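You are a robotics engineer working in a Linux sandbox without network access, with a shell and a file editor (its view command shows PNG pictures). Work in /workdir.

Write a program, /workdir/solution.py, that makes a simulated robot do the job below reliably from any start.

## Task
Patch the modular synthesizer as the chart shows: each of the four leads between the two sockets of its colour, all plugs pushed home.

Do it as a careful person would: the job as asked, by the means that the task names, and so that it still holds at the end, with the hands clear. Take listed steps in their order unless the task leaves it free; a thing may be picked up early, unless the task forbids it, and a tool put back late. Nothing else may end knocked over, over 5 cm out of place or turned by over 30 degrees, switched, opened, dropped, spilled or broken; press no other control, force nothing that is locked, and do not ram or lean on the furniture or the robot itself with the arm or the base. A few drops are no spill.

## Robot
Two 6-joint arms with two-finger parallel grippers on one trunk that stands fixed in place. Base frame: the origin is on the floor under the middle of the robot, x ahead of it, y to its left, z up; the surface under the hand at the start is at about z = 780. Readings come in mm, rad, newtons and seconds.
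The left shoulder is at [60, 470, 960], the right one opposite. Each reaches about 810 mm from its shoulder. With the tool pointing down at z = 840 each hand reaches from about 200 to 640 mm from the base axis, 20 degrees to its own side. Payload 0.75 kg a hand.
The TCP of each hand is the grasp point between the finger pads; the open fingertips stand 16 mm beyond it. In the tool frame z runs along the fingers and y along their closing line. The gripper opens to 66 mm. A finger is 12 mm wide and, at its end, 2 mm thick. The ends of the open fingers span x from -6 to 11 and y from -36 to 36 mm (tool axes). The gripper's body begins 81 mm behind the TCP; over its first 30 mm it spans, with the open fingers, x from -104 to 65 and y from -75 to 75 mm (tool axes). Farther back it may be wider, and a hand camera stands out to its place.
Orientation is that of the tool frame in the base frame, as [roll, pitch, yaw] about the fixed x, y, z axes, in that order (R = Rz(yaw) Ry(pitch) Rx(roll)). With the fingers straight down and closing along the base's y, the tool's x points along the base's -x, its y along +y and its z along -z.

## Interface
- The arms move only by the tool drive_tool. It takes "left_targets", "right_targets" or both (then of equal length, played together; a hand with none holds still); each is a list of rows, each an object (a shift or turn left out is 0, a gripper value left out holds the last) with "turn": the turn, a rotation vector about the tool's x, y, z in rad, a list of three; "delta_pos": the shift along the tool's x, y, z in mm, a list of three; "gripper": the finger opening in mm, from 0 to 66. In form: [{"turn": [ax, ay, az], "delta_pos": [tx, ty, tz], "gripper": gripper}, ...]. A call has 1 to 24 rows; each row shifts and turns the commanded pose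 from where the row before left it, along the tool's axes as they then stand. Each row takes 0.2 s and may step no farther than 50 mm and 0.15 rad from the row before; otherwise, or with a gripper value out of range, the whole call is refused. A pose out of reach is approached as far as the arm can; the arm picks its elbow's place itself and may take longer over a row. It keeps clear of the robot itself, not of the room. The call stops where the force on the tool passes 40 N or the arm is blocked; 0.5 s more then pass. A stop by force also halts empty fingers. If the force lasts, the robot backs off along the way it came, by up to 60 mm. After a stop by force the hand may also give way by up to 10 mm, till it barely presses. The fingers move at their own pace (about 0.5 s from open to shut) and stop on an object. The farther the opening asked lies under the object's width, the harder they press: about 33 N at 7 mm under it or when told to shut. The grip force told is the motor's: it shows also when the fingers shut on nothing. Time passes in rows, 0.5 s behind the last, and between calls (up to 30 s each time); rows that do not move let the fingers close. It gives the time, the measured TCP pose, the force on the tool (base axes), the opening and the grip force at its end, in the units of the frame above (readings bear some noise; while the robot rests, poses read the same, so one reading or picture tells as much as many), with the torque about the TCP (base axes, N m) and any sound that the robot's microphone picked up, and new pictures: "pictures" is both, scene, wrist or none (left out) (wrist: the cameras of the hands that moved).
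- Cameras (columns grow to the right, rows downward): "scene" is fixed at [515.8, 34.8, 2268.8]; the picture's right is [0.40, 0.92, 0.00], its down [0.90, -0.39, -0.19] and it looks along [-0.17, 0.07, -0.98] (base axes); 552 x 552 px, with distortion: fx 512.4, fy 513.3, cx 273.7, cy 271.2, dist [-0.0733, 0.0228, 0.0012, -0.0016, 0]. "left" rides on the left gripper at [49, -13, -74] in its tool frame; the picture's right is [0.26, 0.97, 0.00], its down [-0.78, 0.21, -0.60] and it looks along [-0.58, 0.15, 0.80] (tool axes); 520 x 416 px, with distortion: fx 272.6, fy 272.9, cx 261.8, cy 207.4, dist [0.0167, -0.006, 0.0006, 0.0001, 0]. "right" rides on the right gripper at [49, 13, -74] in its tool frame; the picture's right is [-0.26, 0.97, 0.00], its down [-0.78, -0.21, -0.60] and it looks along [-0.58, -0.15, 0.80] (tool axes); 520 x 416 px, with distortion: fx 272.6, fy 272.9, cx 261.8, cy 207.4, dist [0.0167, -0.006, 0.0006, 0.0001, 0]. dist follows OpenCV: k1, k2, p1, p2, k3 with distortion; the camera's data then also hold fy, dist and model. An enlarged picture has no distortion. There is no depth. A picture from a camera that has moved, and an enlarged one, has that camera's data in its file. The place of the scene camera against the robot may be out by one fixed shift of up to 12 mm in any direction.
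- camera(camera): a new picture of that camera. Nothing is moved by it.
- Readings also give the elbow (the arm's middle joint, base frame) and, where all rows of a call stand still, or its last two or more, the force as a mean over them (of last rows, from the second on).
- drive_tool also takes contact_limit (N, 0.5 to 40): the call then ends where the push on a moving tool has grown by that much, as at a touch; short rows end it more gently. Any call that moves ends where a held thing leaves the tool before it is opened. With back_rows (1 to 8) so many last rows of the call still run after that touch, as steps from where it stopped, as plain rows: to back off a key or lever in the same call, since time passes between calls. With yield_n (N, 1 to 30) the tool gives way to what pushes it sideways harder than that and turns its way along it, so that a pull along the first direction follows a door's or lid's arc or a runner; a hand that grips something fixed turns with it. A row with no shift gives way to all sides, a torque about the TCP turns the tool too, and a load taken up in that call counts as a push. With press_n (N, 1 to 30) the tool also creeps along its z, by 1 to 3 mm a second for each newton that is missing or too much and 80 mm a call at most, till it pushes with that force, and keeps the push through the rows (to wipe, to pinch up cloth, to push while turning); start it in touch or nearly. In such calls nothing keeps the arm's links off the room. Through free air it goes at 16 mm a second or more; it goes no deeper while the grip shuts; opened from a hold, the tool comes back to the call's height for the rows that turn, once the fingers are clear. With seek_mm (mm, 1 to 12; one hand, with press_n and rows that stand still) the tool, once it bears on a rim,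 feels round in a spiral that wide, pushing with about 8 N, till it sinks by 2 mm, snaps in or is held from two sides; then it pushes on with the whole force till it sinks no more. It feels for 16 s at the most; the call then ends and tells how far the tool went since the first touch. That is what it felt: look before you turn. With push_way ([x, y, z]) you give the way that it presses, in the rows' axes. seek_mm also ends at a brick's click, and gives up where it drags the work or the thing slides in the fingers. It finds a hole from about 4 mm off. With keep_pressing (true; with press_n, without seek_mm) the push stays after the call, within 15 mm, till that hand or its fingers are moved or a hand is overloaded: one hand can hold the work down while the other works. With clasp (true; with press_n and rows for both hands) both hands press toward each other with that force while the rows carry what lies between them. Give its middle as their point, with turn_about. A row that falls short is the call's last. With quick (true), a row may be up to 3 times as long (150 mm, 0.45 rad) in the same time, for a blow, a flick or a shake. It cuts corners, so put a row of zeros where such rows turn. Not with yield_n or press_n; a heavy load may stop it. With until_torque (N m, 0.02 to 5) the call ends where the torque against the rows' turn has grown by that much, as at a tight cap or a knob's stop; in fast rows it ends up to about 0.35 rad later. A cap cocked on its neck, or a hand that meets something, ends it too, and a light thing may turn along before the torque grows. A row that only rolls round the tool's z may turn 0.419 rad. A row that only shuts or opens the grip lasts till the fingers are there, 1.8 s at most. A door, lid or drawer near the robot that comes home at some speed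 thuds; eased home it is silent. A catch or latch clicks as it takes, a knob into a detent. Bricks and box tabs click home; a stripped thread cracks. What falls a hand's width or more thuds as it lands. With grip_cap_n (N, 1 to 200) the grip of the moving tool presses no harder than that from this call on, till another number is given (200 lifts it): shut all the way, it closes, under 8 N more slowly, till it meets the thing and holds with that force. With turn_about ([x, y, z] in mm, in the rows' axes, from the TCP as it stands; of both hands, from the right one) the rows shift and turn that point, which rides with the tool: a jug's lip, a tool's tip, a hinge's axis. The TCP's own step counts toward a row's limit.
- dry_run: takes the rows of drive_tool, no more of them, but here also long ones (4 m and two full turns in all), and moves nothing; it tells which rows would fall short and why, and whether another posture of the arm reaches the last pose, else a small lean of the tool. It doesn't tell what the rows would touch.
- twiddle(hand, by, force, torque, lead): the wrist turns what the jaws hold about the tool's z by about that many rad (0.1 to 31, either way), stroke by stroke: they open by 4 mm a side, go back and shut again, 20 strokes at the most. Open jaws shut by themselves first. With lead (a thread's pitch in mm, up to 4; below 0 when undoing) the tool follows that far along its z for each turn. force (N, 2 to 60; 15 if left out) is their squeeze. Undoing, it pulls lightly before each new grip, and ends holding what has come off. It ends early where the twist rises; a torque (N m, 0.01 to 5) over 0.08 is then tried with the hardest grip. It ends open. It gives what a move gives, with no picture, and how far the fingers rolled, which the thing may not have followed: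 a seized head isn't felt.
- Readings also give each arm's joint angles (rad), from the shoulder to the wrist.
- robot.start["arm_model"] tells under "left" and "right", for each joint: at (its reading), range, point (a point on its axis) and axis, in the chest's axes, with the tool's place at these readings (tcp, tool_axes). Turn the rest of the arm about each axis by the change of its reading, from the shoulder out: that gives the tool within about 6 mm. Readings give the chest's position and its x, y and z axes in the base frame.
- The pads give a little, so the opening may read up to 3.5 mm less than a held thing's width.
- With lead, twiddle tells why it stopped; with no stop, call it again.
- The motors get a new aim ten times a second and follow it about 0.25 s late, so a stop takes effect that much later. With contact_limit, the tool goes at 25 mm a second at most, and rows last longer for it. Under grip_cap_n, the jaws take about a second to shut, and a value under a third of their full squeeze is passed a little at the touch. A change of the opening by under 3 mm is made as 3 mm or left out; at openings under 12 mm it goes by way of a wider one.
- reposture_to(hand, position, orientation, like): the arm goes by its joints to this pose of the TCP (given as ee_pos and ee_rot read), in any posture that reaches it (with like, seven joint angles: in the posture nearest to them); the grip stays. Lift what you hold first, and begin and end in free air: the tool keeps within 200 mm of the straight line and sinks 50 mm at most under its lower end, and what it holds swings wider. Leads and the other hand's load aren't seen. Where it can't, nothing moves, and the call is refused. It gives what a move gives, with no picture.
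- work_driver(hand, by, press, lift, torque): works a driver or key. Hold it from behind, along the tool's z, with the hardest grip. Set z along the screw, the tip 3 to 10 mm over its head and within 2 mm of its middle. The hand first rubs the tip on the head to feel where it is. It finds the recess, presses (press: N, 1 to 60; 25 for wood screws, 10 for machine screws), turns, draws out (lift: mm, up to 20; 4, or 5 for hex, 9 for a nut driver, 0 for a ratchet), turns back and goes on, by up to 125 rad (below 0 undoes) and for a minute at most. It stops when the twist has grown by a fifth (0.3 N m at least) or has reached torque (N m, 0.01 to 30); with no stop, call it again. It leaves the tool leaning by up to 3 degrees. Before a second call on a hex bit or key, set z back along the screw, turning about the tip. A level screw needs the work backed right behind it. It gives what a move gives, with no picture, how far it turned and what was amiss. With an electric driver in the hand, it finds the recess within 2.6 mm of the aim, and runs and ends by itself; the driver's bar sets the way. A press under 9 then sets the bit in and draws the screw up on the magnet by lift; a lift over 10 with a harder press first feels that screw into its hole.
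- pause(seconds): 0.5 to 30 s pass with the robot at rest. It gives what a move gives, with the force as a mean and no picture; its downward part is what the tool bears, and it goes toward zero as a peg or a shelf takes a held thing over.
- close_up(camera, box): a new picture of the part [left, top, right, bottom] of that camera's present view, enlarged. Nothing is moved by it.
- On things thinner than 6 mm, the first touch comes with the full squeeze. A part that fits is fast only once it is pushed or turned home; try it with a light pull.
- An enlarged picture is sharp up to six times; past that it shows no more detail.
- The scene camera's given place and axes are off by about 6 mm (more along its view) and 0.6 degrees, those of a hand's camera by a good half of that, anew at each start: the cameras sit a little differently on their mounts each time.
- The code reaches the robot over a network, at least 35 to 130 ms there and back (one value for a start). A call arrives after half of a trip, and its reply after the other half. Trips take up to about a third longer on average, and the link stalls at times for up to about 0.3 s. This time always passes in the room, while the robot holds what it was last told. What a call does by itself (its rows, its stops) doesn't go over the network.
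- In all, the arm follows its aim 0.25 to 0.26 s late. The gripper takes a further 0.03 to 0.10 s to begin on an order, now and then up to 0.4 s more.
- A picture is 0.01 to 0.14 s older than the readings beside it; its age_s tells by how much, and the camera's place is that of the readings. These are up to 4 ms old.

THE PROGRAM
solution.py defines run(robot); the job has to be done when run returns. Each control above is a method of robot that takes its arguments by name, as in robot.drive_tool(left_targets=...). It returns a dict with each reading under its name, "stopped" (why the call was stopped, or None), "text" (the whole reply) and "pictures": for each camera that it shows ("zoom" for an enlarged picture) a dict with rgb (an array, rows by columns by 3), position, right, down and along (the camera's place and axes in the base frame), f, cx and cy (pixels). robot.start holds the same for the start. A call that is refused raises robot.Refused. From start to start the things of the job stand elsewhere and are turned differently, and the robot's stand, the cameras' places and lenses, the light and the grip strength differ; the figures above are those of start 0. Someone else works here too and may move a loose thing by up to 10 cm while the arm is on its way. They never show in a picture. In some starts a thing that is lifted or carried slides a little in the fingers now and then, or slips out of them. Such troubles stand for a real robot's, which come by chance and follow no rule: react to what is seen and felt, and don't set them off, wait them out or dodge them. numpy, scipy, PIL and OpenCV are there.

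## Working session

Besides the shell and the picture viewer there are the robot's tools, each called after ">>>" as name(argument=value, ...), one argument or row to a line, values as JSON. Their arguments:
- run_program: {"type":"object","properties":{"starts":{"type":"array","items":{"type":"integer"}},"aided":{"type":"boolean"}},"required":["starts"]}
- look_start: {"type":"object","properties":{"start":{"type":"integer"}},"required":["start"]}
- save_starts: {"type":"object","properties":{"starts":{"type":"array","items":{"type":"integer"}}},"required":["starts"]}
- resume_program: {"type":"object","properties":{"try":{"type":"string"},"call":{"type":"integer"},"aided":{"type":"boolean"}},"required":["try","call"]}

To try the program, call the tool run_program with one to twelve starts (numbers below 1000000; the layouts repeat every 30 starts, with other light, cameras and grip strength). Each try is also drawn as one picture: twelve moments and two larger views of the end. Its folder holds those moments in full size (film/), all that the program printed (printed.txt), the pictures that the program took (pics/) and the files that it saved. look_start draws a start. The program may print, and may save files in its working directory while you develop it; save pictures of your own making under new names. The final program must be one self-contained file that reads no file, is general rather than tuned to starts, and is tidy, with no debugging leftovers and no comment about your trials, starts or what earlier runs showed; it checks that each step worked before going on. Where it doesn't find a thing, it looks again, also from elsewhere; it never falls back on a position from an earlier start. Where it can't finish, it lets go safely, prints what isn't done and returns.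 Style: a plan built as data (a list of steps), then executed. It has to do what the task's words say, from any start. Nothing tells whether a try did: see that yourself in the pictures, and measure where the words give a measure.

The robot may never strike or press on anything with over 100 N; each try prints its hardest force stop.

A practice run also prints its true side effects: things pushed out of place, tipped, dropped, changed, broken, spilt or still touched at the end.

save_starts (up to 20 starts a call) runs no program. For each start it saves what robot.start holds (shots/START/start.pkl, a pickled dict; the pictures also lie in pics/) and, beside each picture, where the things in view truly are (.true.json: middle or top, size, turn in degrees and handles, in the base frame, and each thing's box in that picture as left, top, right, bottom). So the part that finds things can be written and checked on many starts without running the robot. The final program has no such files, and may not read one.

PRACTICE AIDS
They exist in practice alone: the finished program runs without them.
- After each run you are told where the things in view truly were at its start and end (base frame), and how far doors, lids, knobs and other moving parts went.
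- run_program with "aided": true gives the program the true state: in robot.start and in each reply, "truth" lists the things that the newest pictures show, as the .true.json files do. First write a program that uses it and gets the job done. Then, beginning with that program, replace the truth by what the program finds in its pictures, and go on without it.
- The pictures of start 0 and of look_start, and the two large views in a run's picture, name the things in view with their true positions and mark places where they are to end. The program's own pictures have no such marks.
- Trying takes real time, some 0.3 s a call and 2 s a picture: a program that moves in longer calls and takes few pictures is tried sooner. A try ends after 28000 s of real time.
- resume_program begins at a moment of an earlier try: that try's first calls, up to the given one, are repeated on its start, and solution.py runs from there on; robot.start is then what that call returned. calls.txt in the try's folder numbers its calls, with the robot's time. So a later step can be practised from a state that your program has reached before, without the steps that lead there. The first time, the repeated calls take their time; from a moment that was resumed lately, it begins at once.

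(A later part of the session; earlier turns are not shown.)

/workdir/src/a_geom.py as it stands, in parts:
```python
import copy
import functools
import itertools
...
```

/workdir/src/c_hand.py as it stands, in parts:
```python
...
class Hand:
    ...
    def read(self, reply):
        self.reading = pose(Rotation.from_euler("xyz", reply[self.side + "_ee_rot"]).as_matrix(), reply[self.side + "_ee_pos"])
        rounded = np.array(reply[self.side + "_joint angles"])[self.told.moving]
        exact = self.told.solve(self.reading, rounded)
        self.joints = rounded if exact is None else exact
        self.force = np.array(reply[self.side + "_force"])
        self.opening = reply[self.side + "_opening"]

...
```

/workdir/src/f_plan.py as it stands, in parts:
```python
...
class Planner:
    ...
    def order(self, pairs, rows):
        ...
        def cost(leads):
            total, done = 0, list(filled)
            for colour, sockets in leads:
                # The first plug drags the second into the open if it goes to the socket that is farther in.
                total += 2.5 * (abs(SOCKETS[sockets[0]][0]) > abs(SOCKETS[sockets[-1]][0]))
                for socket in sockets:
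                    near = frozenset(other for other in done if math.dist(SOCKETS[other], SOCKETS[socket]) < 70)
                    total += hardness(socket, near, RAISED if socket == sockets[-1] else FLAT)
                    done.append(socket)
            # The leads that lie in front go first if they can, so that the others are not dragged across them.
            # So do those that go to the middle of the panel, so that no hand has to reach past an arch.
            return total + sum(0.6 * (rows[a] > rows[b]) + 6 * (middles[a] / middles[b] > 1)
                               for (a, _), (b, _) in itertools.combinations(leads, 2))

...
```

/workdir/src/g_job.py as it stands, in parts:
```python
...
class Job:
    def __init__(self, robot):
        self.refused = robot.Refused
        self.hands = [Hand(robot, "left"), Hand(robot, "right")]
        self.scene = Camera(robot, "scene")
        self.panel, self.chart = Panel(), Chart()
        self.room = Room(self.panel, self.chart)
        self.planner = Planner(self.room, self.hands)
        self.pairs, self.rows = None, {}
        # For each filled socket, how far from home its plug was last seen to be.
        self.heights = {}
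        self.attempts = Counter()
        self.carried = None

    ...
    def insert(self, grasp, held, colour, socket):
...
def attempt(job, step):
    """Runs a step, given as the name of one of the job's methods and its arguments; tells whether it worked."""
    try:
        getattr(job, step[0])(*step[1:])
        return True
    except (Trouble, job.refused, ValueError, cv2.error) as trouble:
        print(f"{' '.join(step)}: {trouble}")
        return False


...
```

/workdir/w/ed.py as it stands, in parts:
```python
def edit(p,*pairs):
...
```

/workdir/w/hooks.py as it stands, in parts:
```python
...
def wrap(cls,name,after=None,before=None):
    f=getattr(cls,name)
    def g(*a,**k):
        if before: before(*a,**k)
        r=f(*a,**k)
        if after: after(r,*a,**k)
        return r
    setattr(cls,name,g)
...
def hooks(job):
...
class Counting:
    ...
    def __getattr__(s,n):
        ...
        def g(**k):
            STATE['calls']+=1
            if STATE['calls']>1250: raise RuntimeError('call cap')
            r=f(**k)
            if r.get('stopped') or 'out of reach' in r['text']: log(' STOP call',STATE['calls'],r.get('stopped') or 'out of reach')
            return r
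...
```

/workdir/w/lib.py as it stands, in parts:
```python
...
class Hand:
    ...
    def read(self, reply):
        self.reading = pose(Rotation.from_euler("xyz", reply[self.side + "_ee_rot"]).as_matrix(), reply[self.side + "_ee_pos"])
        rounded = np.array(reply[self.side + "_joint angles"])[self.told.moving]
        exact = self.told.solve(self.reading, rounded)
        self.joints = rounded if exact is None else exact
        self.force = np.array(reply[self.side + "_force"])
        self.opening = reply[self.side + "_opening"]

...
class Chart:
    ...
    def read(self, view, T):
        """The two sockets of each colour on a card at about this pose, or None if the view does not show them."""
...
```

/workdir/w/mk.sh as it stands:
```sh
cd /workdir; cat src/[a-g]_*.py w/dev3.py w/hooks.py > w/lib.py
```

>>> run_program(
  starts=[25,24,26],
)

```text
start 25: the program ran to its end; ended at 392 s after 223 calls; force stops 0; side effects: none; picture: runs/053_start25/film.png
truly, at the start (base frame, mm): red patch lead middle [288.0, 366.0, 783.0]; red patch plug middle [326.0, 275.0, 785.0], turned -137.0 degrees; red patch plug middle [362.0, 301.0, 785.0], turned -137.0 degrees; green patch lead middle [443.0, 410.0, 783.0]; green patch plug middle [424.0, 312.0, 785.0], turned -161.0 degrees; green patch plug middle [468.0, 314.0, 785.0], turned -167.0 degrees; yellow patch lead middle [322.0, -281.0, 783.0]; yellow patch plug middle [307.0, -183.0, 785.0], turned -175.0 degrees; yellow patch plug middle [351.0, -186.0, 785.0], turned -173.0 degrees; blue patch lead middle [464.0, -291.0, 783.0]; blue patch plug middle [442.0, -194.0, 785.0], turned -140.0 degrees; blue patch plug middle [486.0, -194.0, 785.0], turned -131.0 degrees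; output knob middle [471.0, -52.0, 838.0], turned to -0.0 degrees (shut -135.0, open 135.0); envelope knob middle [472.0, 7.0, 838.0], turned to -0.0 degrees (shut -135.0, open 135.0); filter knob middle [474.0, 66.0, 838.0], turned to -0.0 degrees (shut -135.0, open 135.0); wobble knob middle [477.0, 184.0, 838.0], turned to -0.0 degrees (shut -135.0, open 135.0)
truly, at the end (base frame, mm): red patch lead middle [288.0, 366.0, 783.0]; red patch plug middle [326.0, 275.0, 785.0], turned -137.0 degrees; red patch plug middle [362.0, 301.0, 785.0], turned -137.0 degrees; green patch lead middle [443.0, 410.0, 783.0]; green patch plug middle [424.0, 312.0, 785.0], turned -161.0 degrees; green patch plug middle [468.0, 314.0, 785.0], turned -167.0 degrees; yellow patch lead middle [439.0, -44.0, 864.0]; yellow patch plug middle [385.0, -162.0, 792.0], turned 47.0 degrees; yellow patch plug middle [407.0, 53.0, 842.0], turned 2.0 degrees; blue patch lead middle [464.0, -291.0, 783.0]; blue patch plug middle [442.0, -194.0, 785.0], turned -140.0 degrees; blue patch plug middle [486.0, -194.0, 785.0], turned -131.0 degrees; wobble knob middle [477.0, 184.0, 838.0], turned to -0.0 degrees (shut -135.0, open 135.0)
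truly, parts that move: output knob turns from -135 (shut) to 135 (open) degrees: -0 at the start, -0 to -0 on the way, -0 at the end; envelope knob turns from -135 (shut) to 135 (open) degrees: -0 at the start, -0 to -0 on the way, -0 at the end; filter knob turns from -135 (shut) to 135 (open) degrees: -0 at the start, -0 to -0 on the way, 0 at the end; wobble knob turns from -135 (shut) to 135 (open) degrees: -0 at the start, -0 to -0 on the way, -0 at the end; oscillator knob turns from -135 (shut) to 135 (open) degrees: -0 at the start, -0 to -0 on the way, 0 at the end; step four button slides from 0 (shut) to 3 (open) mm: -0 at the start, -0 to -0 on the way, -0 at the end; step three button slides from 0 (shut) to 3 (open) mm: -0 at the start, -0 to -0 on the way, -0 at the end; step five button slides from 0 (shut) to 3 (open) mm: -0 at the start, -0 to -0 on the way, -0 at the end
patch yellow output in: stopped in row 5 (right hand): the held thing left the tool; the commanded pose is now the measured one
[436.21  61.26 830.  ]
[436.21  61.26 830.  ]

start 24: the program ran to its end; ended at 361 s after 186 calls; force stops 0; side effects: none; picture: runs/053_start24/film.png
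truly, at the start (base frame, mm): red patch lead middle [291.0, 335.0, 783.0]; red patch plug middle [312.0, 238.0, 785.0], turned -141.0 degrees; red patch plug middle [352.0, 257.0, 785.0], turned -139.0 degrees; green patch lead middle [494.0, 353.0, 783.0]; green patch plug middle [441.0, 270.0, 785.0], turned 177.0 degrees; green patch plug middle [483.0, 255.0, 785.0], turned 172.0 degrees; yellow patch lead middle [301.0, -332.0, 783.0]; yellow patch plug middle [331.0, -237.0, 785.0], turned -30.0 degrees; yellow patch plug middle [369.0, -260.0, 785.0], turned 141.0 degrees; blue patch lead middle [514.0, -301.0, 783.0]; blue patch plug middle [475.0, -210.0, 785.0], turned -160.0 degrees; blue patch plug middle [518.0, -202.0, 785.0], turned -151.0 degrees; output knob middle [447.0, -100.0, 838.0], turned to -0.0 degrees (shut -135.0, open 135.0); envelope knob middle [452.0, -42.0, 838.0], turned to -0.0 degrees (shut -135.0, open 135.0); wobble knob middle [467.0, 135.0, 838.0], turned to -0.0 degrees (shut -135.0, open 135.0); oscillator knob middle [462.0, 76.0, 838.0], turned to -0.0 degrees (shut -135.0, open 135.0)
truly, at the end (base frame, mm): red patch lead middle [416.0, 115.0, 867.0]; red patch plug middle [404.0, 60.0, 835.0], turned -145.0 degrees; red patch plug middle [406.0, 36.0, 842.0], turned -152.0 degrees; green patch lead middle [494.0, 353.0, 783.0]; green patch plug middle [441.0, 270.0, 785.0], turned 177.0 degrees; green patch plug middle [483.0, 255.0, 785.0], turned 172.0 degrees; yellow patch lead middle [301.0, -332.0, 783.0]; yellow patch plug middle [331.0, -237.0, 785.0], turned -30.0 degrees; yellow patch plug middle [369.0, -260.0, 785.0], turned 141.0 degrees; blue patch lead middle [514.0, -301.0, 783.0]; blue patch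 plug middle [475.0, -210.0, 785.0], turned -160.0 degrees; blue patch plug middle [518.0, -202.0, 785.0], turned -151.0 degrees; output knob middle [447.0, -100.0, 838.0], turned to -0.0 degrees (shut -135.0, open 135.0); wobble knob middle [467.0, 135.0, 838.0], turned to -0.0 degrees (shut -135.0, open 135.0)
truly, parts that move: output knob turns from -135 (shut) to 135 (open) degrees: -0 at the start, -0 to -0 on the way, -0 at the end; envelope knob turns from -135 (shut) to 135 (open) degrees: -0 at the start, -0 to -0 on the way, 0 at the end; wobble knob turns from -135 (shut) to 135 (open) degrees: -0 at the start, -0 to -0 on the way, -0 at the end; oscillator knob turns from -135 (shut) to 135 (open) degrees: -0 at the start, -0 to -0 on the way, -0 at the end; filter knob turns from -135 (shut) to 135 (open) degrees: -0 at the start, -0 to -0 on the way, -0 at the end; step one button slides from 0 (shut) to 3 (open) mm: -0 at the start, -0 to -0 on the way, -0 at the end; step two button slides from 0 (shut) to 3 (open) mm: -0 at the start, -0 to -0 on the way, -0 at the end; step three button slides from 0 (shut) to 3 (open) mm: -0 at the start, -0 to -0 on the way, -0 at the end
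pull_out red oscillator out: stopped in row 13 (left hand): the force on the tool changed by as much as was asked; the commanded pose now lies on the row's line, as far along as the tool got
[413.82  18.29 830.  ]
[413.82  18.29 830.  ]

start 26: the program ran to its end; ended at 353 s after 193 calls; force stops 0; side effects: none; picture: runs/053_start26/film.png
truly, at the start (base frame, mm): red patch lead middle [467.0, 298.0, 783.0]; red patch plug middle [432.0, 205.0, 785.0], turned -168.0 degrees; red patch plug middle [475.0, 199.0, 785.0], turned -170.0 degrees; green patch lead middle [597.0, 282.0, 783.0]; green patch plug middle [564.0, 189.0, 785.0], turned -169.0 degrees; green patch plug middle [608.0, 184.0, 785.0], turned -175.0 degrees; yellow patch lead middle [446.0, -386.0, 783.0]; yellow patch plug middle [453.0, -287.0, 785.0], turned -27.0 degrees; yellow patch plug middle [495.0, -300.0, 785.0], turned 164.0 degrees; blue patch lead middle [570.0, -343.0, 783.0]; blue patch plug middle [536.0, -250.0, 785.0], turned -163.0 degrees; blue patch plug middle [579.0, -245.0, 785.0], turned -154.0 degrees; wobble knob middle [522.0, 90.0, 838.0], turned to -0.0 degrees (shut -135.0, open 135.0); output knob middle [518.0, -146.0, 838.0], turned to -0.0 degrees (shut -135.0, open 135.0); oscillator knob middle [521.0, 31.0, 838.0], turned to -0.0 degrees (shut -135.0, open 135.0); envelope knob middle [519.0, -87.0, 838.0], turned to -0.0 degrees (shut -135.0, open 135.0)
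truly, at the end (base frame, mm): red patch lead middle [491.0, 86.0, 868.0]; red patch plug middle [450.0, 200.0, 789.0], turned 178.0 degrees; red patch plug middle [468.0, -13.0, 842.0], turned 179.0 degrees; green patch lead middle [597.0, 282.0, 783.0]; green patch plug middle [564.0, 189.0, 785.0], turned -169.0 degrees; green patch plug middle [608.0, 184.0, 785.0], turned -175.0 degrees; yellow patch lead middle [446.0, -386.0, 783.0]; yellow patch plug middle [453.0, -287.0, 785.0], turned -27.0 degrees; yellow patch plug middle [495.0, -300.0, 785.0], turned 164.0 degrees; blue patch lead middle [570.0, -343.0, 783.0]; blue patch plug middle [536.0, -250.0, 785.0], turned -163.0 degrees; blue patch plug middle [579.0, -245.0, 785.0], turned -154.0 degrees
truly, parts that move: wobble knob turns from -135 (shut) to 135 (open) degrees: -0 at the start, -0 to -0 on the way, -0 at the end; output knob turns from -135 (shut) to 135 (open) degrees: -0 at the start, -0 to -0 on the way, 0 at the end; oscillator knob turns from -135 (shut) to 135 (open) degrees: -0 at the start, -0 to -0 on the way, 0 at the end; envelope knob turns from -135 (shut) to 135 (open) degrees: -0 at the start, -0 to -0 on the way, 0 at the end; filter knob turns from -135 (shut) to 135 (open) degrees: -0 at the start, -0 to -0 on the way, 0 at the end; drums channel fader slides from 0 (shut) to 72 (open) mm: 0 at the start, 0 to 0 on the way, 0 at the end; tape channel fader slides from 0 (shut) to 72 (open) mm: 0 at the start, 0 to 0 on the way, 0 at the end; step one button slides from 0 (shut) to 3 (open) mm: -0 at the start, -0 to -0 on the way, -0 at the end
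[490.  -49.5 830. ]
[490.  -49.5 830. ]
```

```bash
cd /workdir; python - <<'E'
import sys;sys.path.insert(0,'w')
from ed import edit
edit('src/g_job.py',
('''        self.refused = robot.Refused
''',''),
('''    except (Trouble, job.refused, ValueError, cv2.error) as trouble:
''','''    except Exception as trouble:  # whatever it was, the hands still have to let go safely
'''))
s=open('w/hooks.py').read()
s=s.replace("raise RuntimeError('call cap')","raise SystemExit('call cap')")
open('w/hooks.py','w').write(s)
E
sh w/mk.sh; cat src/[a-g]_*.py > solution.py; python - <<'E'
import ast,re,collections
s=open('/workdir/solution.py').read();t=ast.parse(s)
words=collections.Counter(re.findall(r'[A-Za-z_][A-Za-z_0-9]*',s))
for n in ast.walk(t):
    if isinstance(n,(ast.FunctionDef,ast.ClassDef)) and words[n.name]<2: print('unused',n.name)
    if isinstance(n,ast.Name) and isinstance(n.ctx,ast.Store) and words[n.id]<2: print('unused var',n.id)
    if isinstance(n,ast.Attribute) and isinstance(n.ctx,ast.Store) and words[n.attr]<2: print('unused attr',n.attr)
    if isinstance(n,(ast.Import,ast.ImportFrom)):
        for a in n.names:
            if words[(a.asname or a.name)]<2: print('unused import',a.name)
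    if isinstance(n,ast.FunctionDef):
        st={x.id for x in ast.walk(n) if isinstance(x,ast.Name) and isinstance(x.ctx,ast.Store)}|{a.arg for a in n.args.args}
        ld={x.id for x in ast.walk(n) if isinstance(x,ast.Name) and isinstance(x.ctx,ast.Load)}
        if st-ld-{'_','self'}: print(n.name,st-ld-{'_','self'})
print(max(map(len,s.split('\n'))),len(s.split('\n')))
E
sed -n 30,200p src/a_geom.py; cat src/d_plug.py
```

```text
unused run
cost {'colour'}
unused attr force
137 2053
        T[:3, :3] = rotation
    T[:3, 3] = position
    return T


def spin(vector):
    return cv2.Rodrigues(np.asarray(vector, float))[0]


def spin_of(rotation):
    return Rotation.from_matrix(rotation).as_rotvec()


def inverse(T):
    return pose(T[:3, :3].T, -T[:3, :3].T @ T[:3, 3])


def place(T, points):
    return np.asarray(points, float) @ T[:3, :3].T + T[:3, 3]


def shifted(T, by):
    return pose(T[:3, :3], T[:3, 3] + by)


def nudged(T, step):
    """T moved by a shift (step[:3]) and a turn about its own origin (step[3:]), in world axes."""
    return pose(spin(step[3:]) @ T[:3, :3], T[:3, 3] + step[:3])


def gap(A, B):
    """The step that takes pose A to pose B."""
    return np.r_[B[:3, 3] - A[:3, 3], spin_of(B[:3, :3] @ A[:3, :3].T)]


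def axes(z, x):
    z = unit(z)
    x = unit(np.asarray(x, float) - z * np.dot(x, z))
    return np.stack([x, np.cross(z, x), z], 1)


def heading(angle):
    return np.array([np.cos(angle), np.sin(angle), 0.0])


def slope(azimuth, dip):
    return heading(azimuth) * np.cos(dip) - UP * np.sin(dip)


def bearing(way):
    return np.arctan2(way[1], way[0])


def angle_between(a, b):
    return float(np.arccos(np.clip(np.dot(unit(a), unit(b)), -1, 1)))


def from_box(points, low, high):
    """How far points are outside a box (below 0: inside)."""
    out = np.maximum(np.asarray(low) - points, points - high)
    return np.linalg.norm(np.maximum(out, 0), axis=-1) + np.minimum(out.max(-1), 0)


class View:
    """A picture, its lens and the pose of its camera."""

    def __init__(self, picture):
        self.rgb = np.ascontiguousarray(picture["rgb"])
        self.focal = np.array([picture["f"], picture.get("fy", picture["f"])], float)
        self.centre = np.array([picture["cx"], picture["cy"]], float)
        self.dist = np.array(picture.get("dist", np.zeros(5)), float)
        self.size = np.array(self.rgb.shape[1::-1])
        self.pose = pose(axes(picture["along"], picture["right"]), picture["position"])
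        # How far things may seem shifted in this view, and how far a fit found them to be.
        self.doubt, self.offset = 1.5, np.zeros(3)
        # The tools' poses and openings at the time, where fingers may hide something.
        self.fingers = []

    def project(self, points, camera=None):
        q = place(inverse(self.pose if camera is None else camera), points)
        depth = np.maximum(q[..., 2], 1.0)
        x, y = np.clip(q[..., 0] / depth, -3, 3), np.clip(q[..., 1] / depth, -3, 3)
        k1, k2, p1, p2, _ = self.dist
        r2 = np.minimum(x * x + y * y, 2.0)
        s = 1 + r2 * (k1 + k2 * r2)
        flat = np.stack([x * s + 2 * p1 * x * y + p2 * (r2 + 2 * x * x),
                         y * s + 2 * p2 * x * y + p1 * (r2 + 2 * y * y)], -1)
        return np.where(q[..., 2:] > 1.0, flat * self.focal + self.centre, -1e4)

    def ray(self, pixels):
        matrix = np.array([[self.focal[0], 0, self.centre[0]], [0, self.focal[1], self.centre[1]], [0, 0, 1]])
        flat = cv2.undistortPoints(np.asarray(pixels, float).reshape(-1, 1, 2), matrix, self.dist).reshape(np.shape(pixels))
        return unit(np.insert(flat, 2, 1, axis=-1)) @ self.pose[:3, :3].T

    def holds(self, pixels, margin=0):
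        return np.all((pixels >= margin) & (pixels <= self.size - 1 - margin), -1)

    def sample(self, image, pixels):
        pixels = np.asarray(pixels, np.float32)
        return cv2.remap(image, pixels[..., 0], pixels[..., 1], cv2.INTER_LINEAR, borderMode=cv2.BORDER_REPLICATE)

    def flatten(self, image, frame, us, vs):
        """The image as it lies on the xy plane of a frame, and which part of that is in view."""
        u, v = np.meshgrid(us, vs)
        pixels = self.project(place(frame, np.stack([u, v, 0 * u], -1)))
        return self.sample(image, pixels), self.holds(pixels)

    def search(self, image, face, step, frames, reach):
        """Where a flat face, drawn with pixels of a given size, fits best on the planes of the frames: (score, pose)."""
        us, vs = (np.arange(-half, half, step) for half in reach)
        best = (-1, None)
        for frame in frames:
            flat, _ = self.flatten(image, frame, us, vs)
            _, score, _, (i, j) = cv2.minMaxLoc(cv2.matchTemplate(flat, face, cv2.TM_CCOEFF_NORMED))
            if score > best[0]:
                middle = np.array([us[i], vs[j]]) + step * (np.array(face.shape[::-1]) - 1) / 2
                best = (score, frame @ pose(position=(*middle, 0)))
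        return best

    def grey(self):
        return cv2.cvtColor(self.rgb, cv2.COLOR_RGB2GRAY).astype(np.float32)


class Chain:
    """The kinematics of one arm, from the model that the robot gives."""

    def __init__(self, model, chest):
        self.moving = [j for j, (low, high) in enumerate(model["range"]) if high > low]
        self.axes = unit(np.array(model["axis"])[self.moving] @ chest[:3, :3].T)
        self.points = place(chest, np.array(model["point"])[self.moving])
        self.rest = np.array(model["at"])[self.moving]
        self.limits = np.array(model["range"])[self.moving]
        x, _, z = model["tool_axes"]
        self.tool = chest @ pose(axes(z, x), model["tcp"])
        self.shoulder = self.points[1]
        self.wrist = (self.tool[:3, 3] - self.points[4]) @ self.tool[:3, 2]

    def slack(self, q):
        """How far the joints are from the nearest end of their ranges."""
        return np.minimum(q - self.limits[:, 0], self.limits[:, 1] - q).min()

    def forward(self, q):
        """The tool's pose, the Jacobian and a point on each joint's axis."""
        R, t = np.eye(3), np.zeros(3)
        ways, points = np.empty((6, 3)), np.empty((6, 3))
        for j in range(6):
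            ways[j], points[j] = R @ self.axes[j], R @ self.points[j] + t
            R = R @ spin(self.axes[j] * (q[j] - self.rest[j]))
            t = points[j] - R @ self.points[j]
        T = pose(R, t) @ self.tool
        return T, np.vstack([np.cross(ways, T[:3, 3] - points).T, ways.T]), points

    def solve(self, target, q):
        """The joint angles nearest to q that reach the target, or None."""
        q = np.array(q, float)
        weight = np.array([1, 1, 1, 200, 200, 200.0])
        for _ in range(40):
            T, J, _ = self.forward(q)
            miss = gap(T, target) * weight
            if np.abs(miss).max() < 0.02:
                return q
            J = J * weight[:, None]
            step = np.linalg.solve(J.T @ J + 4 * np.eye(6), J.T @ miss)
            q = np.clip(q + step * min(1, 0.4 / np.abs(step).max()), *self.limits.T)
        return None


# ---------------------------------------------------------------- plugs
# Places on a plug are counted back from the tip of its pin.

COLOURS = ("red", "green", "yellow", "blue")
PIN, MIDDLE, LENGTH = 14.0, 27.0, 51.0
RADIUS, PIN_RADIUS = 5.5, 1.75
CORD, CORD_STEP = 300.0, 5.0  # the length of a cord from tail to tail, and the steps in which it is traced
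UNSEEN = -0.3  # the evidence for a cord at a place that a view does not show


def radius_at(places):
    return np.interp(places, (38, 42, LENGTH), (RADIUS, 4.0, 2.8))


def hues(rgb):
    """Red over green and green over blue, as logarithms: shade changes them little."""
    logs = np.log(cv2.GaussianBlur(rgb.astype(np.float32), (0, 0), 0.8) + 8)
    return logs[..., 0] - logs[..., 1], logs[..., 1] - logs[..., 2]


def tint(view, colour):
    """How far each pixel has a lead's colour (up to 1) or lacks it (down to -1)."""
    a, b = hues(view.rgb)
    tests = {"red": (a - 0.75 * b - 0.3, 5 * b + 0.25),
             "yellow": (b - 1.5 * a - 0.36, 3 * a + 0.1),
             "green": (-a - 0.05, 1.5 * b + 0.2 * a - 0.25),
             "blue": (-b - 0.2, 0.05 - a)}
    return np.clip(np.minimum(*tests[colour]) / 0.25, -1, 1)


def thickness(view, colour, near):
    """How deep each pixel lies inside the colour, or outside it (below 0), in mm at the distance of a point."""
    scale = view.focal[0] / place(inverse(view.pose), near)[2]
    kernel = np.ones((1 + 2 * int(0.8 * scale),) * 2, np.uint8)
    strength = np.ptp(cv2.GaussianBlur(view.rgb, (0, 0), 0.8), axis=2) * (tint(view, colour) > 0)
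    # Colour bleeds into a grey ground, so the edge is where it has fallen to half.
    mask = (strength > 0.5 * cv2.dilate(strength, np.ones((5, 5), np.uint8))).astype(np.uint8)
    mask = cv2.morphologyEx(mask, cv2.MORPH_CLOSE, kernel)
    return (cv2.distanceTransform(mask, cv2.DIST_L2, 5) - cv2.distanceTransform(1 - mask, cv2.DIST_L2, 5)) / scale, scale


def blobs(view, colour, near):
    """Pixels in the middle of patches of a colour that are as thick and as long as a plug."""
    depth, scale = thickness(view, colour, near)
    count, labels, stats, _ = cv2.connectedComponentsWithStats((depth > 3.2).astype(np.uint8))
    found = []
    for k in range(1, count):
        rows, columns = np.nonzero(labels == k)
        weight = depth[rows, columns] - 3.2
        if 0.6 < weight.max() < 5.5 and stats[k, 2:4].max() < 75 * scale:
            found.append(np.average([columns, rows], axis=1, weights=weight ** 2))
    return found


def outline(middles, ways, eye, spacing):
    """Points on the outlines of plugs as an eye sees them, the outward ways there, their places and their worth."""
    middles, ways = middles[..., None, :], ways[..., None, :]
    sight = unit(middles - eye)
    side = unit(np.cross(ways, sight) + 1e-9)
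    facing = np.sum(ways * sight, -1, keepdims=True)
    slant = np.sqrt(1.000001 - facing ** 2)
    ahead = np.cross(ways, side) * np.where(facing > 0, 1, -1)
    along, rim = np.arange(PIN + 2, LENGTH - 1, spacing), np.arange(0.45, 1.3, spacing / 12)
    rear = rim[rim > 0.7]
    places = np.tile(np.r_[along, np.full(len(rim), PIN), np.full(len(rear), 38)], 2)[:, None]
    turn = np.r_[np.full(len(along), np.pi / 2), rim, np.pi - rear]
    turn = np.r_[turn, -turn][:, None]
    points = middles + ways * (MIDDLE - places) + radius_at(places) * (np.cos(turn) * ahead + np.sin(turn) * side)
    outward = unit(np.cos(turn) * np.cross(sight, side) + np.sin(turn) * np.maximum(abs(facing), 1e-3) * side)
    worth = np.where(places > 38, np.clip(((places - 36) * slant - 2.5) / 2, 0, 1), 1.0)
    worth = np.where(np.cos(turn) < -0.1, np.clip((0.45 - slant) / 0.1, 0, 1), worth)
    return points, outward, places[:, 0], worth[..., 0]


class Plug:
    """A plug's middle, and the way that its pin points."""

    def __init__(self, middle, way):
        self.middle, self.way = np.array(middle, float), unit(way)

    def at(self, places):
        return self.middle + np.multiply.outer(MIDDLE - np.asarray(places, float), self.way)

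    def moved(self, T):
        return Plug(place(T, self.middle), T[:3, :3] @ self.way)

    def distance(self, points):
        places = np.clip(MIDDLE - (points - self.middle) @ self.way, 0, LENGTH)
        return np.linalg.norm(points - self.at(places), axis=-1) - RADIUS

    @staticmethod
    def likeliest(views, colour, middles, ways, handicap=0):
        """Of many plugs, the one whose outline best matches the views."""
        score = np.zeros(len(ways)) - handicap
        for view in views:
            image = tint(view, colour)
            points, outward, _, worth = outline(middles, ways, view.pose[:3, 3], 3)
            step = view.sample(image, view.project(points - 2.2 * outward)) - view.sample(image, view.project(points + 2.5 * outward))
            score += (step * worth).sum(1) / worth.sum(1)
        return Plug(middles[np.argmax(score)], ways[np.argmax(score)])

    @staticmethod
    def guess(views, colour, middles):
        """The plug that best matches the views, with its middle near one of the given points."""
        fat = sum(view.sample(thickness(view, colour, middles[0])[0], view.project(middles)[None])[0].clip(-8, 5)
                  for view in views)
        k = np.arange(500)
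        rise, round_ = 1 - (2 * k + 1) / 500, k * 2.39996
        ways = np.stack([np.sqrt(1 - rise ** 2) * np.cos(round_), np.sqrt(1 - rise ** 2) * np.sin(round_), rise], 1)
        middles = np.concatenate([middles[np.argmax(fat)] + shift * ways for shift in (-5, -2.5, 0, 2.5, 5)])
        # A plug may hang with its pin down, but hardly stands on its tail.
        return Plug.likeliest(views, colour, middles, np.tile(ways, (5, 1)), len(views) * np.tile(rise - 0.4, 5).clip(0))

    @staticmethod
    def find(views, colour, middles):
        """That guess, fitted, and the shares of its outline that agree."""
        fits = [Plug.guess(views, colour, middles).fit(views, colour)]
        plug, shares = fits[0]
        if 0.35 < np.median(shares) < 0.8:
            fits.append(plug.search(views, colour, MIDDLE, [*2 * np.eye(3), 5 * plug.way], 0.12 * np.eye(3)).fit(views, colour))
        return max(fits, key=lambda fit: sum(fit[1]))

    def search(self, views, colour, pivot, shifts, turns):
        """The best match among plugs that are shifted, and turned about a place, by shares of the given vectors."""
        plug, random = self, np.random.default_rng(0)
        for scale in (1, 0.3):
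            shares = random.normal(0, scale, (8000, len(shifts) + len(turns)))
            ways = Rotation.from_rotvec(shares[:, len(shifts):] @ np.array(turns)).apply(plug.way)
            middles = plug.at(pivot) + shares[:, :len(shifts)] @ np.array(shifts) + (pivot - MIDDLE) * ways
            plug = Plug.likeliest(views, colour, middles, ways, 0.03 * (shares ** 2).sum(1))
        return plug

    def edges(self, view, image, reach):
        """The outline's outward ways and places, how far outside it the colour's edge is, its worth, and how sure the edge is."""
        points, outward, places, worth = outline(self.middle + view.offset, self.way, view.pose[:3, 3], 1.25)
        steps = np.arange(-reach - 1, reach + 1.05, 0.1)
        pixels = view.project(points[:, None] + steps[:, None] * outward[:, None])
        sums = np.cumsum(view.sample(image, pixels), 1)
        drop = (2 * sums[:, 10:-10] - sums[:, :-20] - sums[:, 20:]) / 10
        best = drop.argmax(1)
        worth = worth * view.holds(pixels).all(1) * ~hidden(view, points + 0.5 * outward)
        sure = np.clip(drop.max(1) / 0.7, 0, 1) ** 2 * (best > 0) * (best < drop.shape[1] - 1)
        return outward, places, steps[10 + best] + 0.05, worth, sure

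    def pin_edges(self, view, reach):
        """The same for the bare pin, whose two edges are sought as a pair."""
        places = np.arange(2, PIN - 1)
        points, sight = self.at(places) + view.offset, unit(self.at(PIN) - view.pose[:3, 3])
        side = np.cross(self.way, sight)
        seen = ((PIN - places) * np.linalg.norm(side) > 1 + RADIUS * (self.way @ sight)) & ~hidden(view, points)
        side = unit(side)
        steps = np.arange(-reach - PIN_RADIUS - 0.4, reach + PIN_RADIUS + 0.45, 0.1)
        pixels = view.project(points[:, None] + steps[:, None] * side)
        seen &= view.holds(pixels).all(1)
        shades = np.log(view.sample(view.rgb, pixels) + 20.0)
        contrast = np.linalg.norm(shades[:, 8:] - shades[:, :-8], axis=2)[seen].sum(0) / max(seen.sum(), 4)
        width = round(20 * PIN_RADIUS)
        both = np.sqrt(contrast[width:] * contrast[:-width])
        best = both.argmax()
        sure = np.clip(both[best] / 0.4, 0, 1) ** 2 * (0 < best < len(both) - 1)
        return np.tile(side, (len(places), 1)), places, np.full(len(places), 0.1 * best - reach), 1.0 * seen, np.full(len(places), sure)

    def fit(self, views, colour, doubt=(6, 0.4), ties=()):
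        """The plug fitted to its outlines, and for each view the share of the outline that agrees.

        A tie (place, way, doubt) holds that place on the plug from moving along the way."""
        plug, images = self, [tint(view, colour) for view in views]
        # Unknowns: the plug's shift and turn; for each view, its offset and how much wider it shows the colour.
        prior = np.diag(1 / np.r_[[doubt[0]] * 3, [doubt[1]] * 3, np.concatenate([[view.doubt] * 3 + [0.3] for view in views])])
        prior = np.vstack([prior] + [np.r_[way, (way - self.way * (way @ self.way)) * (MIDDLE - where), np.zeros(4 * len(views))] / slack
                                     for where, way, slack in ties])
        prior, unknowns = prior.T @ prior, np.zeros(prior.shape[1])
        for view in views:
            view.offset = np.zeros(3)
        for reach in (4, 3, 2, 1.5, 1.2, 1.2):
            rows, misses, worths, weights = [], [], [], []
            for k, (view, image) in enumerate(zip(views, images)):
                parts = [plug.edges(view, image, reach)] + ([plug.pin_edges(view, reach)] if reach <= 2 else [])
                outward, places, found, worth, sure = (np.concatenate(part) for part in zip(*parts))
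                row = np.zeros((len(found), len(unknowns)))
                row[:, :3] = row[:, 6 + 4 * k:9 + 4 * k] = outward
                row[:, 3:6] = (outward - np.outer(outward @ plug.way, plug.way)) * (MIDDLE - places)[:, None]
                row[:, 9 + 4 * k] = places >= PIN
                rows.append(row)
                misses.append(found - row[:, 9 + 4 * k] * unknowns[9 + 4 * k])
                worths.append(worth * (places >= PIN))
                weights.append(worth * sure)
            A, b, weight = np.vstack(rows), np.concatenate(misses), np.concatenate(weights)
            step = np.zeros(len(unknowns))
            for width in np.geomspace(reach, 0.25 + reach / 6, 5):
                w = weight / (1 + ((A @ step - b) / width) ** 2) ** 2 / 0.6 ** 2
                step = np.linalg.solve(A.T @ (A * w[:, None]) + prior, A.T @ (w * b) - prior @ unknowns)
            unknowns = unknowns + step
            plug = Plug(self.middle + unknowns[:3], self.way + unknowns[3:6])
            for k, view in enumerate(views):
                view.offset = unknowns[6 + 4 * k:9 + 4 * k]
        return plug, [float(np.sum(w * (abs(row @ step - miss) < 0.5) * (worth > 0)) / max(worth.sum(), 20))
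                      for row, miss, worth, w in zip(rows, misses, worths, weights)]


def cord_evidence(view, colour, near):
    """How well each pixel of a view bears out that a cord passes there."""
    evidence = np.clip(thickness(view, colour, near)[0] + 1.5, -4, 3)
    coarse = np.stack(np.meshgrid(*(np.linspace(0, size - 1, 64) for size in view.size)), -1)
    fingers = hidden(view, view.pose[:3, 3] + 125 * view.ray(coarse).reshape(-1, 3)).reshape(64, 64).astype(np.uint8)
    fingers = cv2.resize(cv2.dilate(fingers, np.ones((3, 3), np.uint8)), view.rgb.shape[1::-1])
    return np.where(fingers, np.maximum(evidence, UNSEEN), evidence)


def trace(views, colour, plug, solid):
    """Points along a plug's cord as far as the views agree on it. Solid tells which points lie in things that hide it."""
    images = [cord_evidence(view, colour, plug.middle) for view in views]
    bends = np.array([(0, 0)] + [0.15 * ring * heading(k * np.pi / 3 / ring)[:2] for ring in (1, 2, 3) for k in range(6 * ring)])
    own = plug.at(np.arange(1, LENGTH + 1, CORD_STEP))
    paths, ways, scores, best = own[None], -plug.way[None], np.zeros(1), (0, own)
    for _ in range(int((CORD + LENGTH) / CORD_STEP)):
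        across = unit(np.cross(ways, (0.53, 0.29, 0.1)))
        ways = unit(ways[:, None] + bends @ np.stack([across, np.cross(ways, across)], 1))
        points = paths[:, -1:] + CORD_STEP * ways
        scores = scores[:, None] - 8 * (bends ** 2).sum(1) - 20 * solid(points)
        # The cord of a plug that lies flat is likelier on the desk than in the air.
        scores = scores - 0.6 * (abs(plug.way[2]) < 0.12) * (points[..., 2] > DESK + 12)
        matches = []
        for view, image in zip(views, images):
            pixels = view.project(points)
            sight = unit(view.pose[:3, 3] - points)
            behind = solid(points + np.multiply.outer((6, 20, 40), sight)).any(0)
            match = np.where(view.holds(pixels) & ~behind, view.sample(image, pixels), UNSEEN)
            # Pixels that the path has used already prove nothing, nor does a step along the line of sight.
            apart = np.linalg.norm(np.cross(paths[:, :-3] - paths[:, -1:], sight[:, :1]), axis=2).min(1, keepdims=True)
            fresh = np.minimum(1, 1.4 * np.linalg.norm(np.cross(ways, sight), axis=2)) * (apart > 5)
            matches.append(np.minimum(match, match * fresh))
        # Where there are views to spare, something may be in the way in one of them.
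        worst = np.minimum(np.min(matches, 0), 0)
        scores = scores + np.sum(matches, 0) + (0.5 if len(views) < 4 else -0.6) * worst - 1
        order = np.argsort(-scores, axis=None)[:3000]
        _, first = np.unique(np.round(points.reshape(-1, 3)[order] / 1.5), axis=0, return_index=True)
        rows, columns = np.unravel_index(order[np.sort(first)[:250]], scores.shape)
        paths = np.concatenate([paths[rows], points[rows, columns, None]], 1)
        ways, scores = ways[rows, columns], scores[rows, columns]
        best = max(best, (scores[0], paths[0]), key=score_of)
    return best[1][len(own) - 1:]
```

```bash
cd /workdir; python - <<'E'
import sys;sys.path.insert(0,'w')
from ed import edit
edit('src/c_hand.py',('''        self.force = np.array(reply[self.side + "_force"])
''',''))
edit('src/f_plan.py',('for colour, sockets in leads:','for _, sockets in leads:'))
edit('src/a_geom.py',('import copy\n','''"""Patches the modular synthesizer as its chart shows.

The panel's face is the yardstick: every camera is located against it, and each arm's model is fitted to that.
One hand brings a plug over its socket while the other one watches, feels the pin in and pushes it home.
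The plan, at the end of this file, is a list of steps; each is checked, and tried again if it did not work.
"""

import copy
'''))
open('w/hooks.py','a').write('''wrap(Hand,'read',lambda r,self,reply:setattr(self,'force',np.array(reply[self.side+'_force'])))
''')
E
sh w/mk.sh; cat src/[a-g]_*.py > solution.py; python -c "import ast;ast.parse(open('/workdir/solution.py').read())"; cp solution.py w/tidy_054.py; rm -rf w/src_054; cp -r src w/src_054
```

```text
(no output)
```

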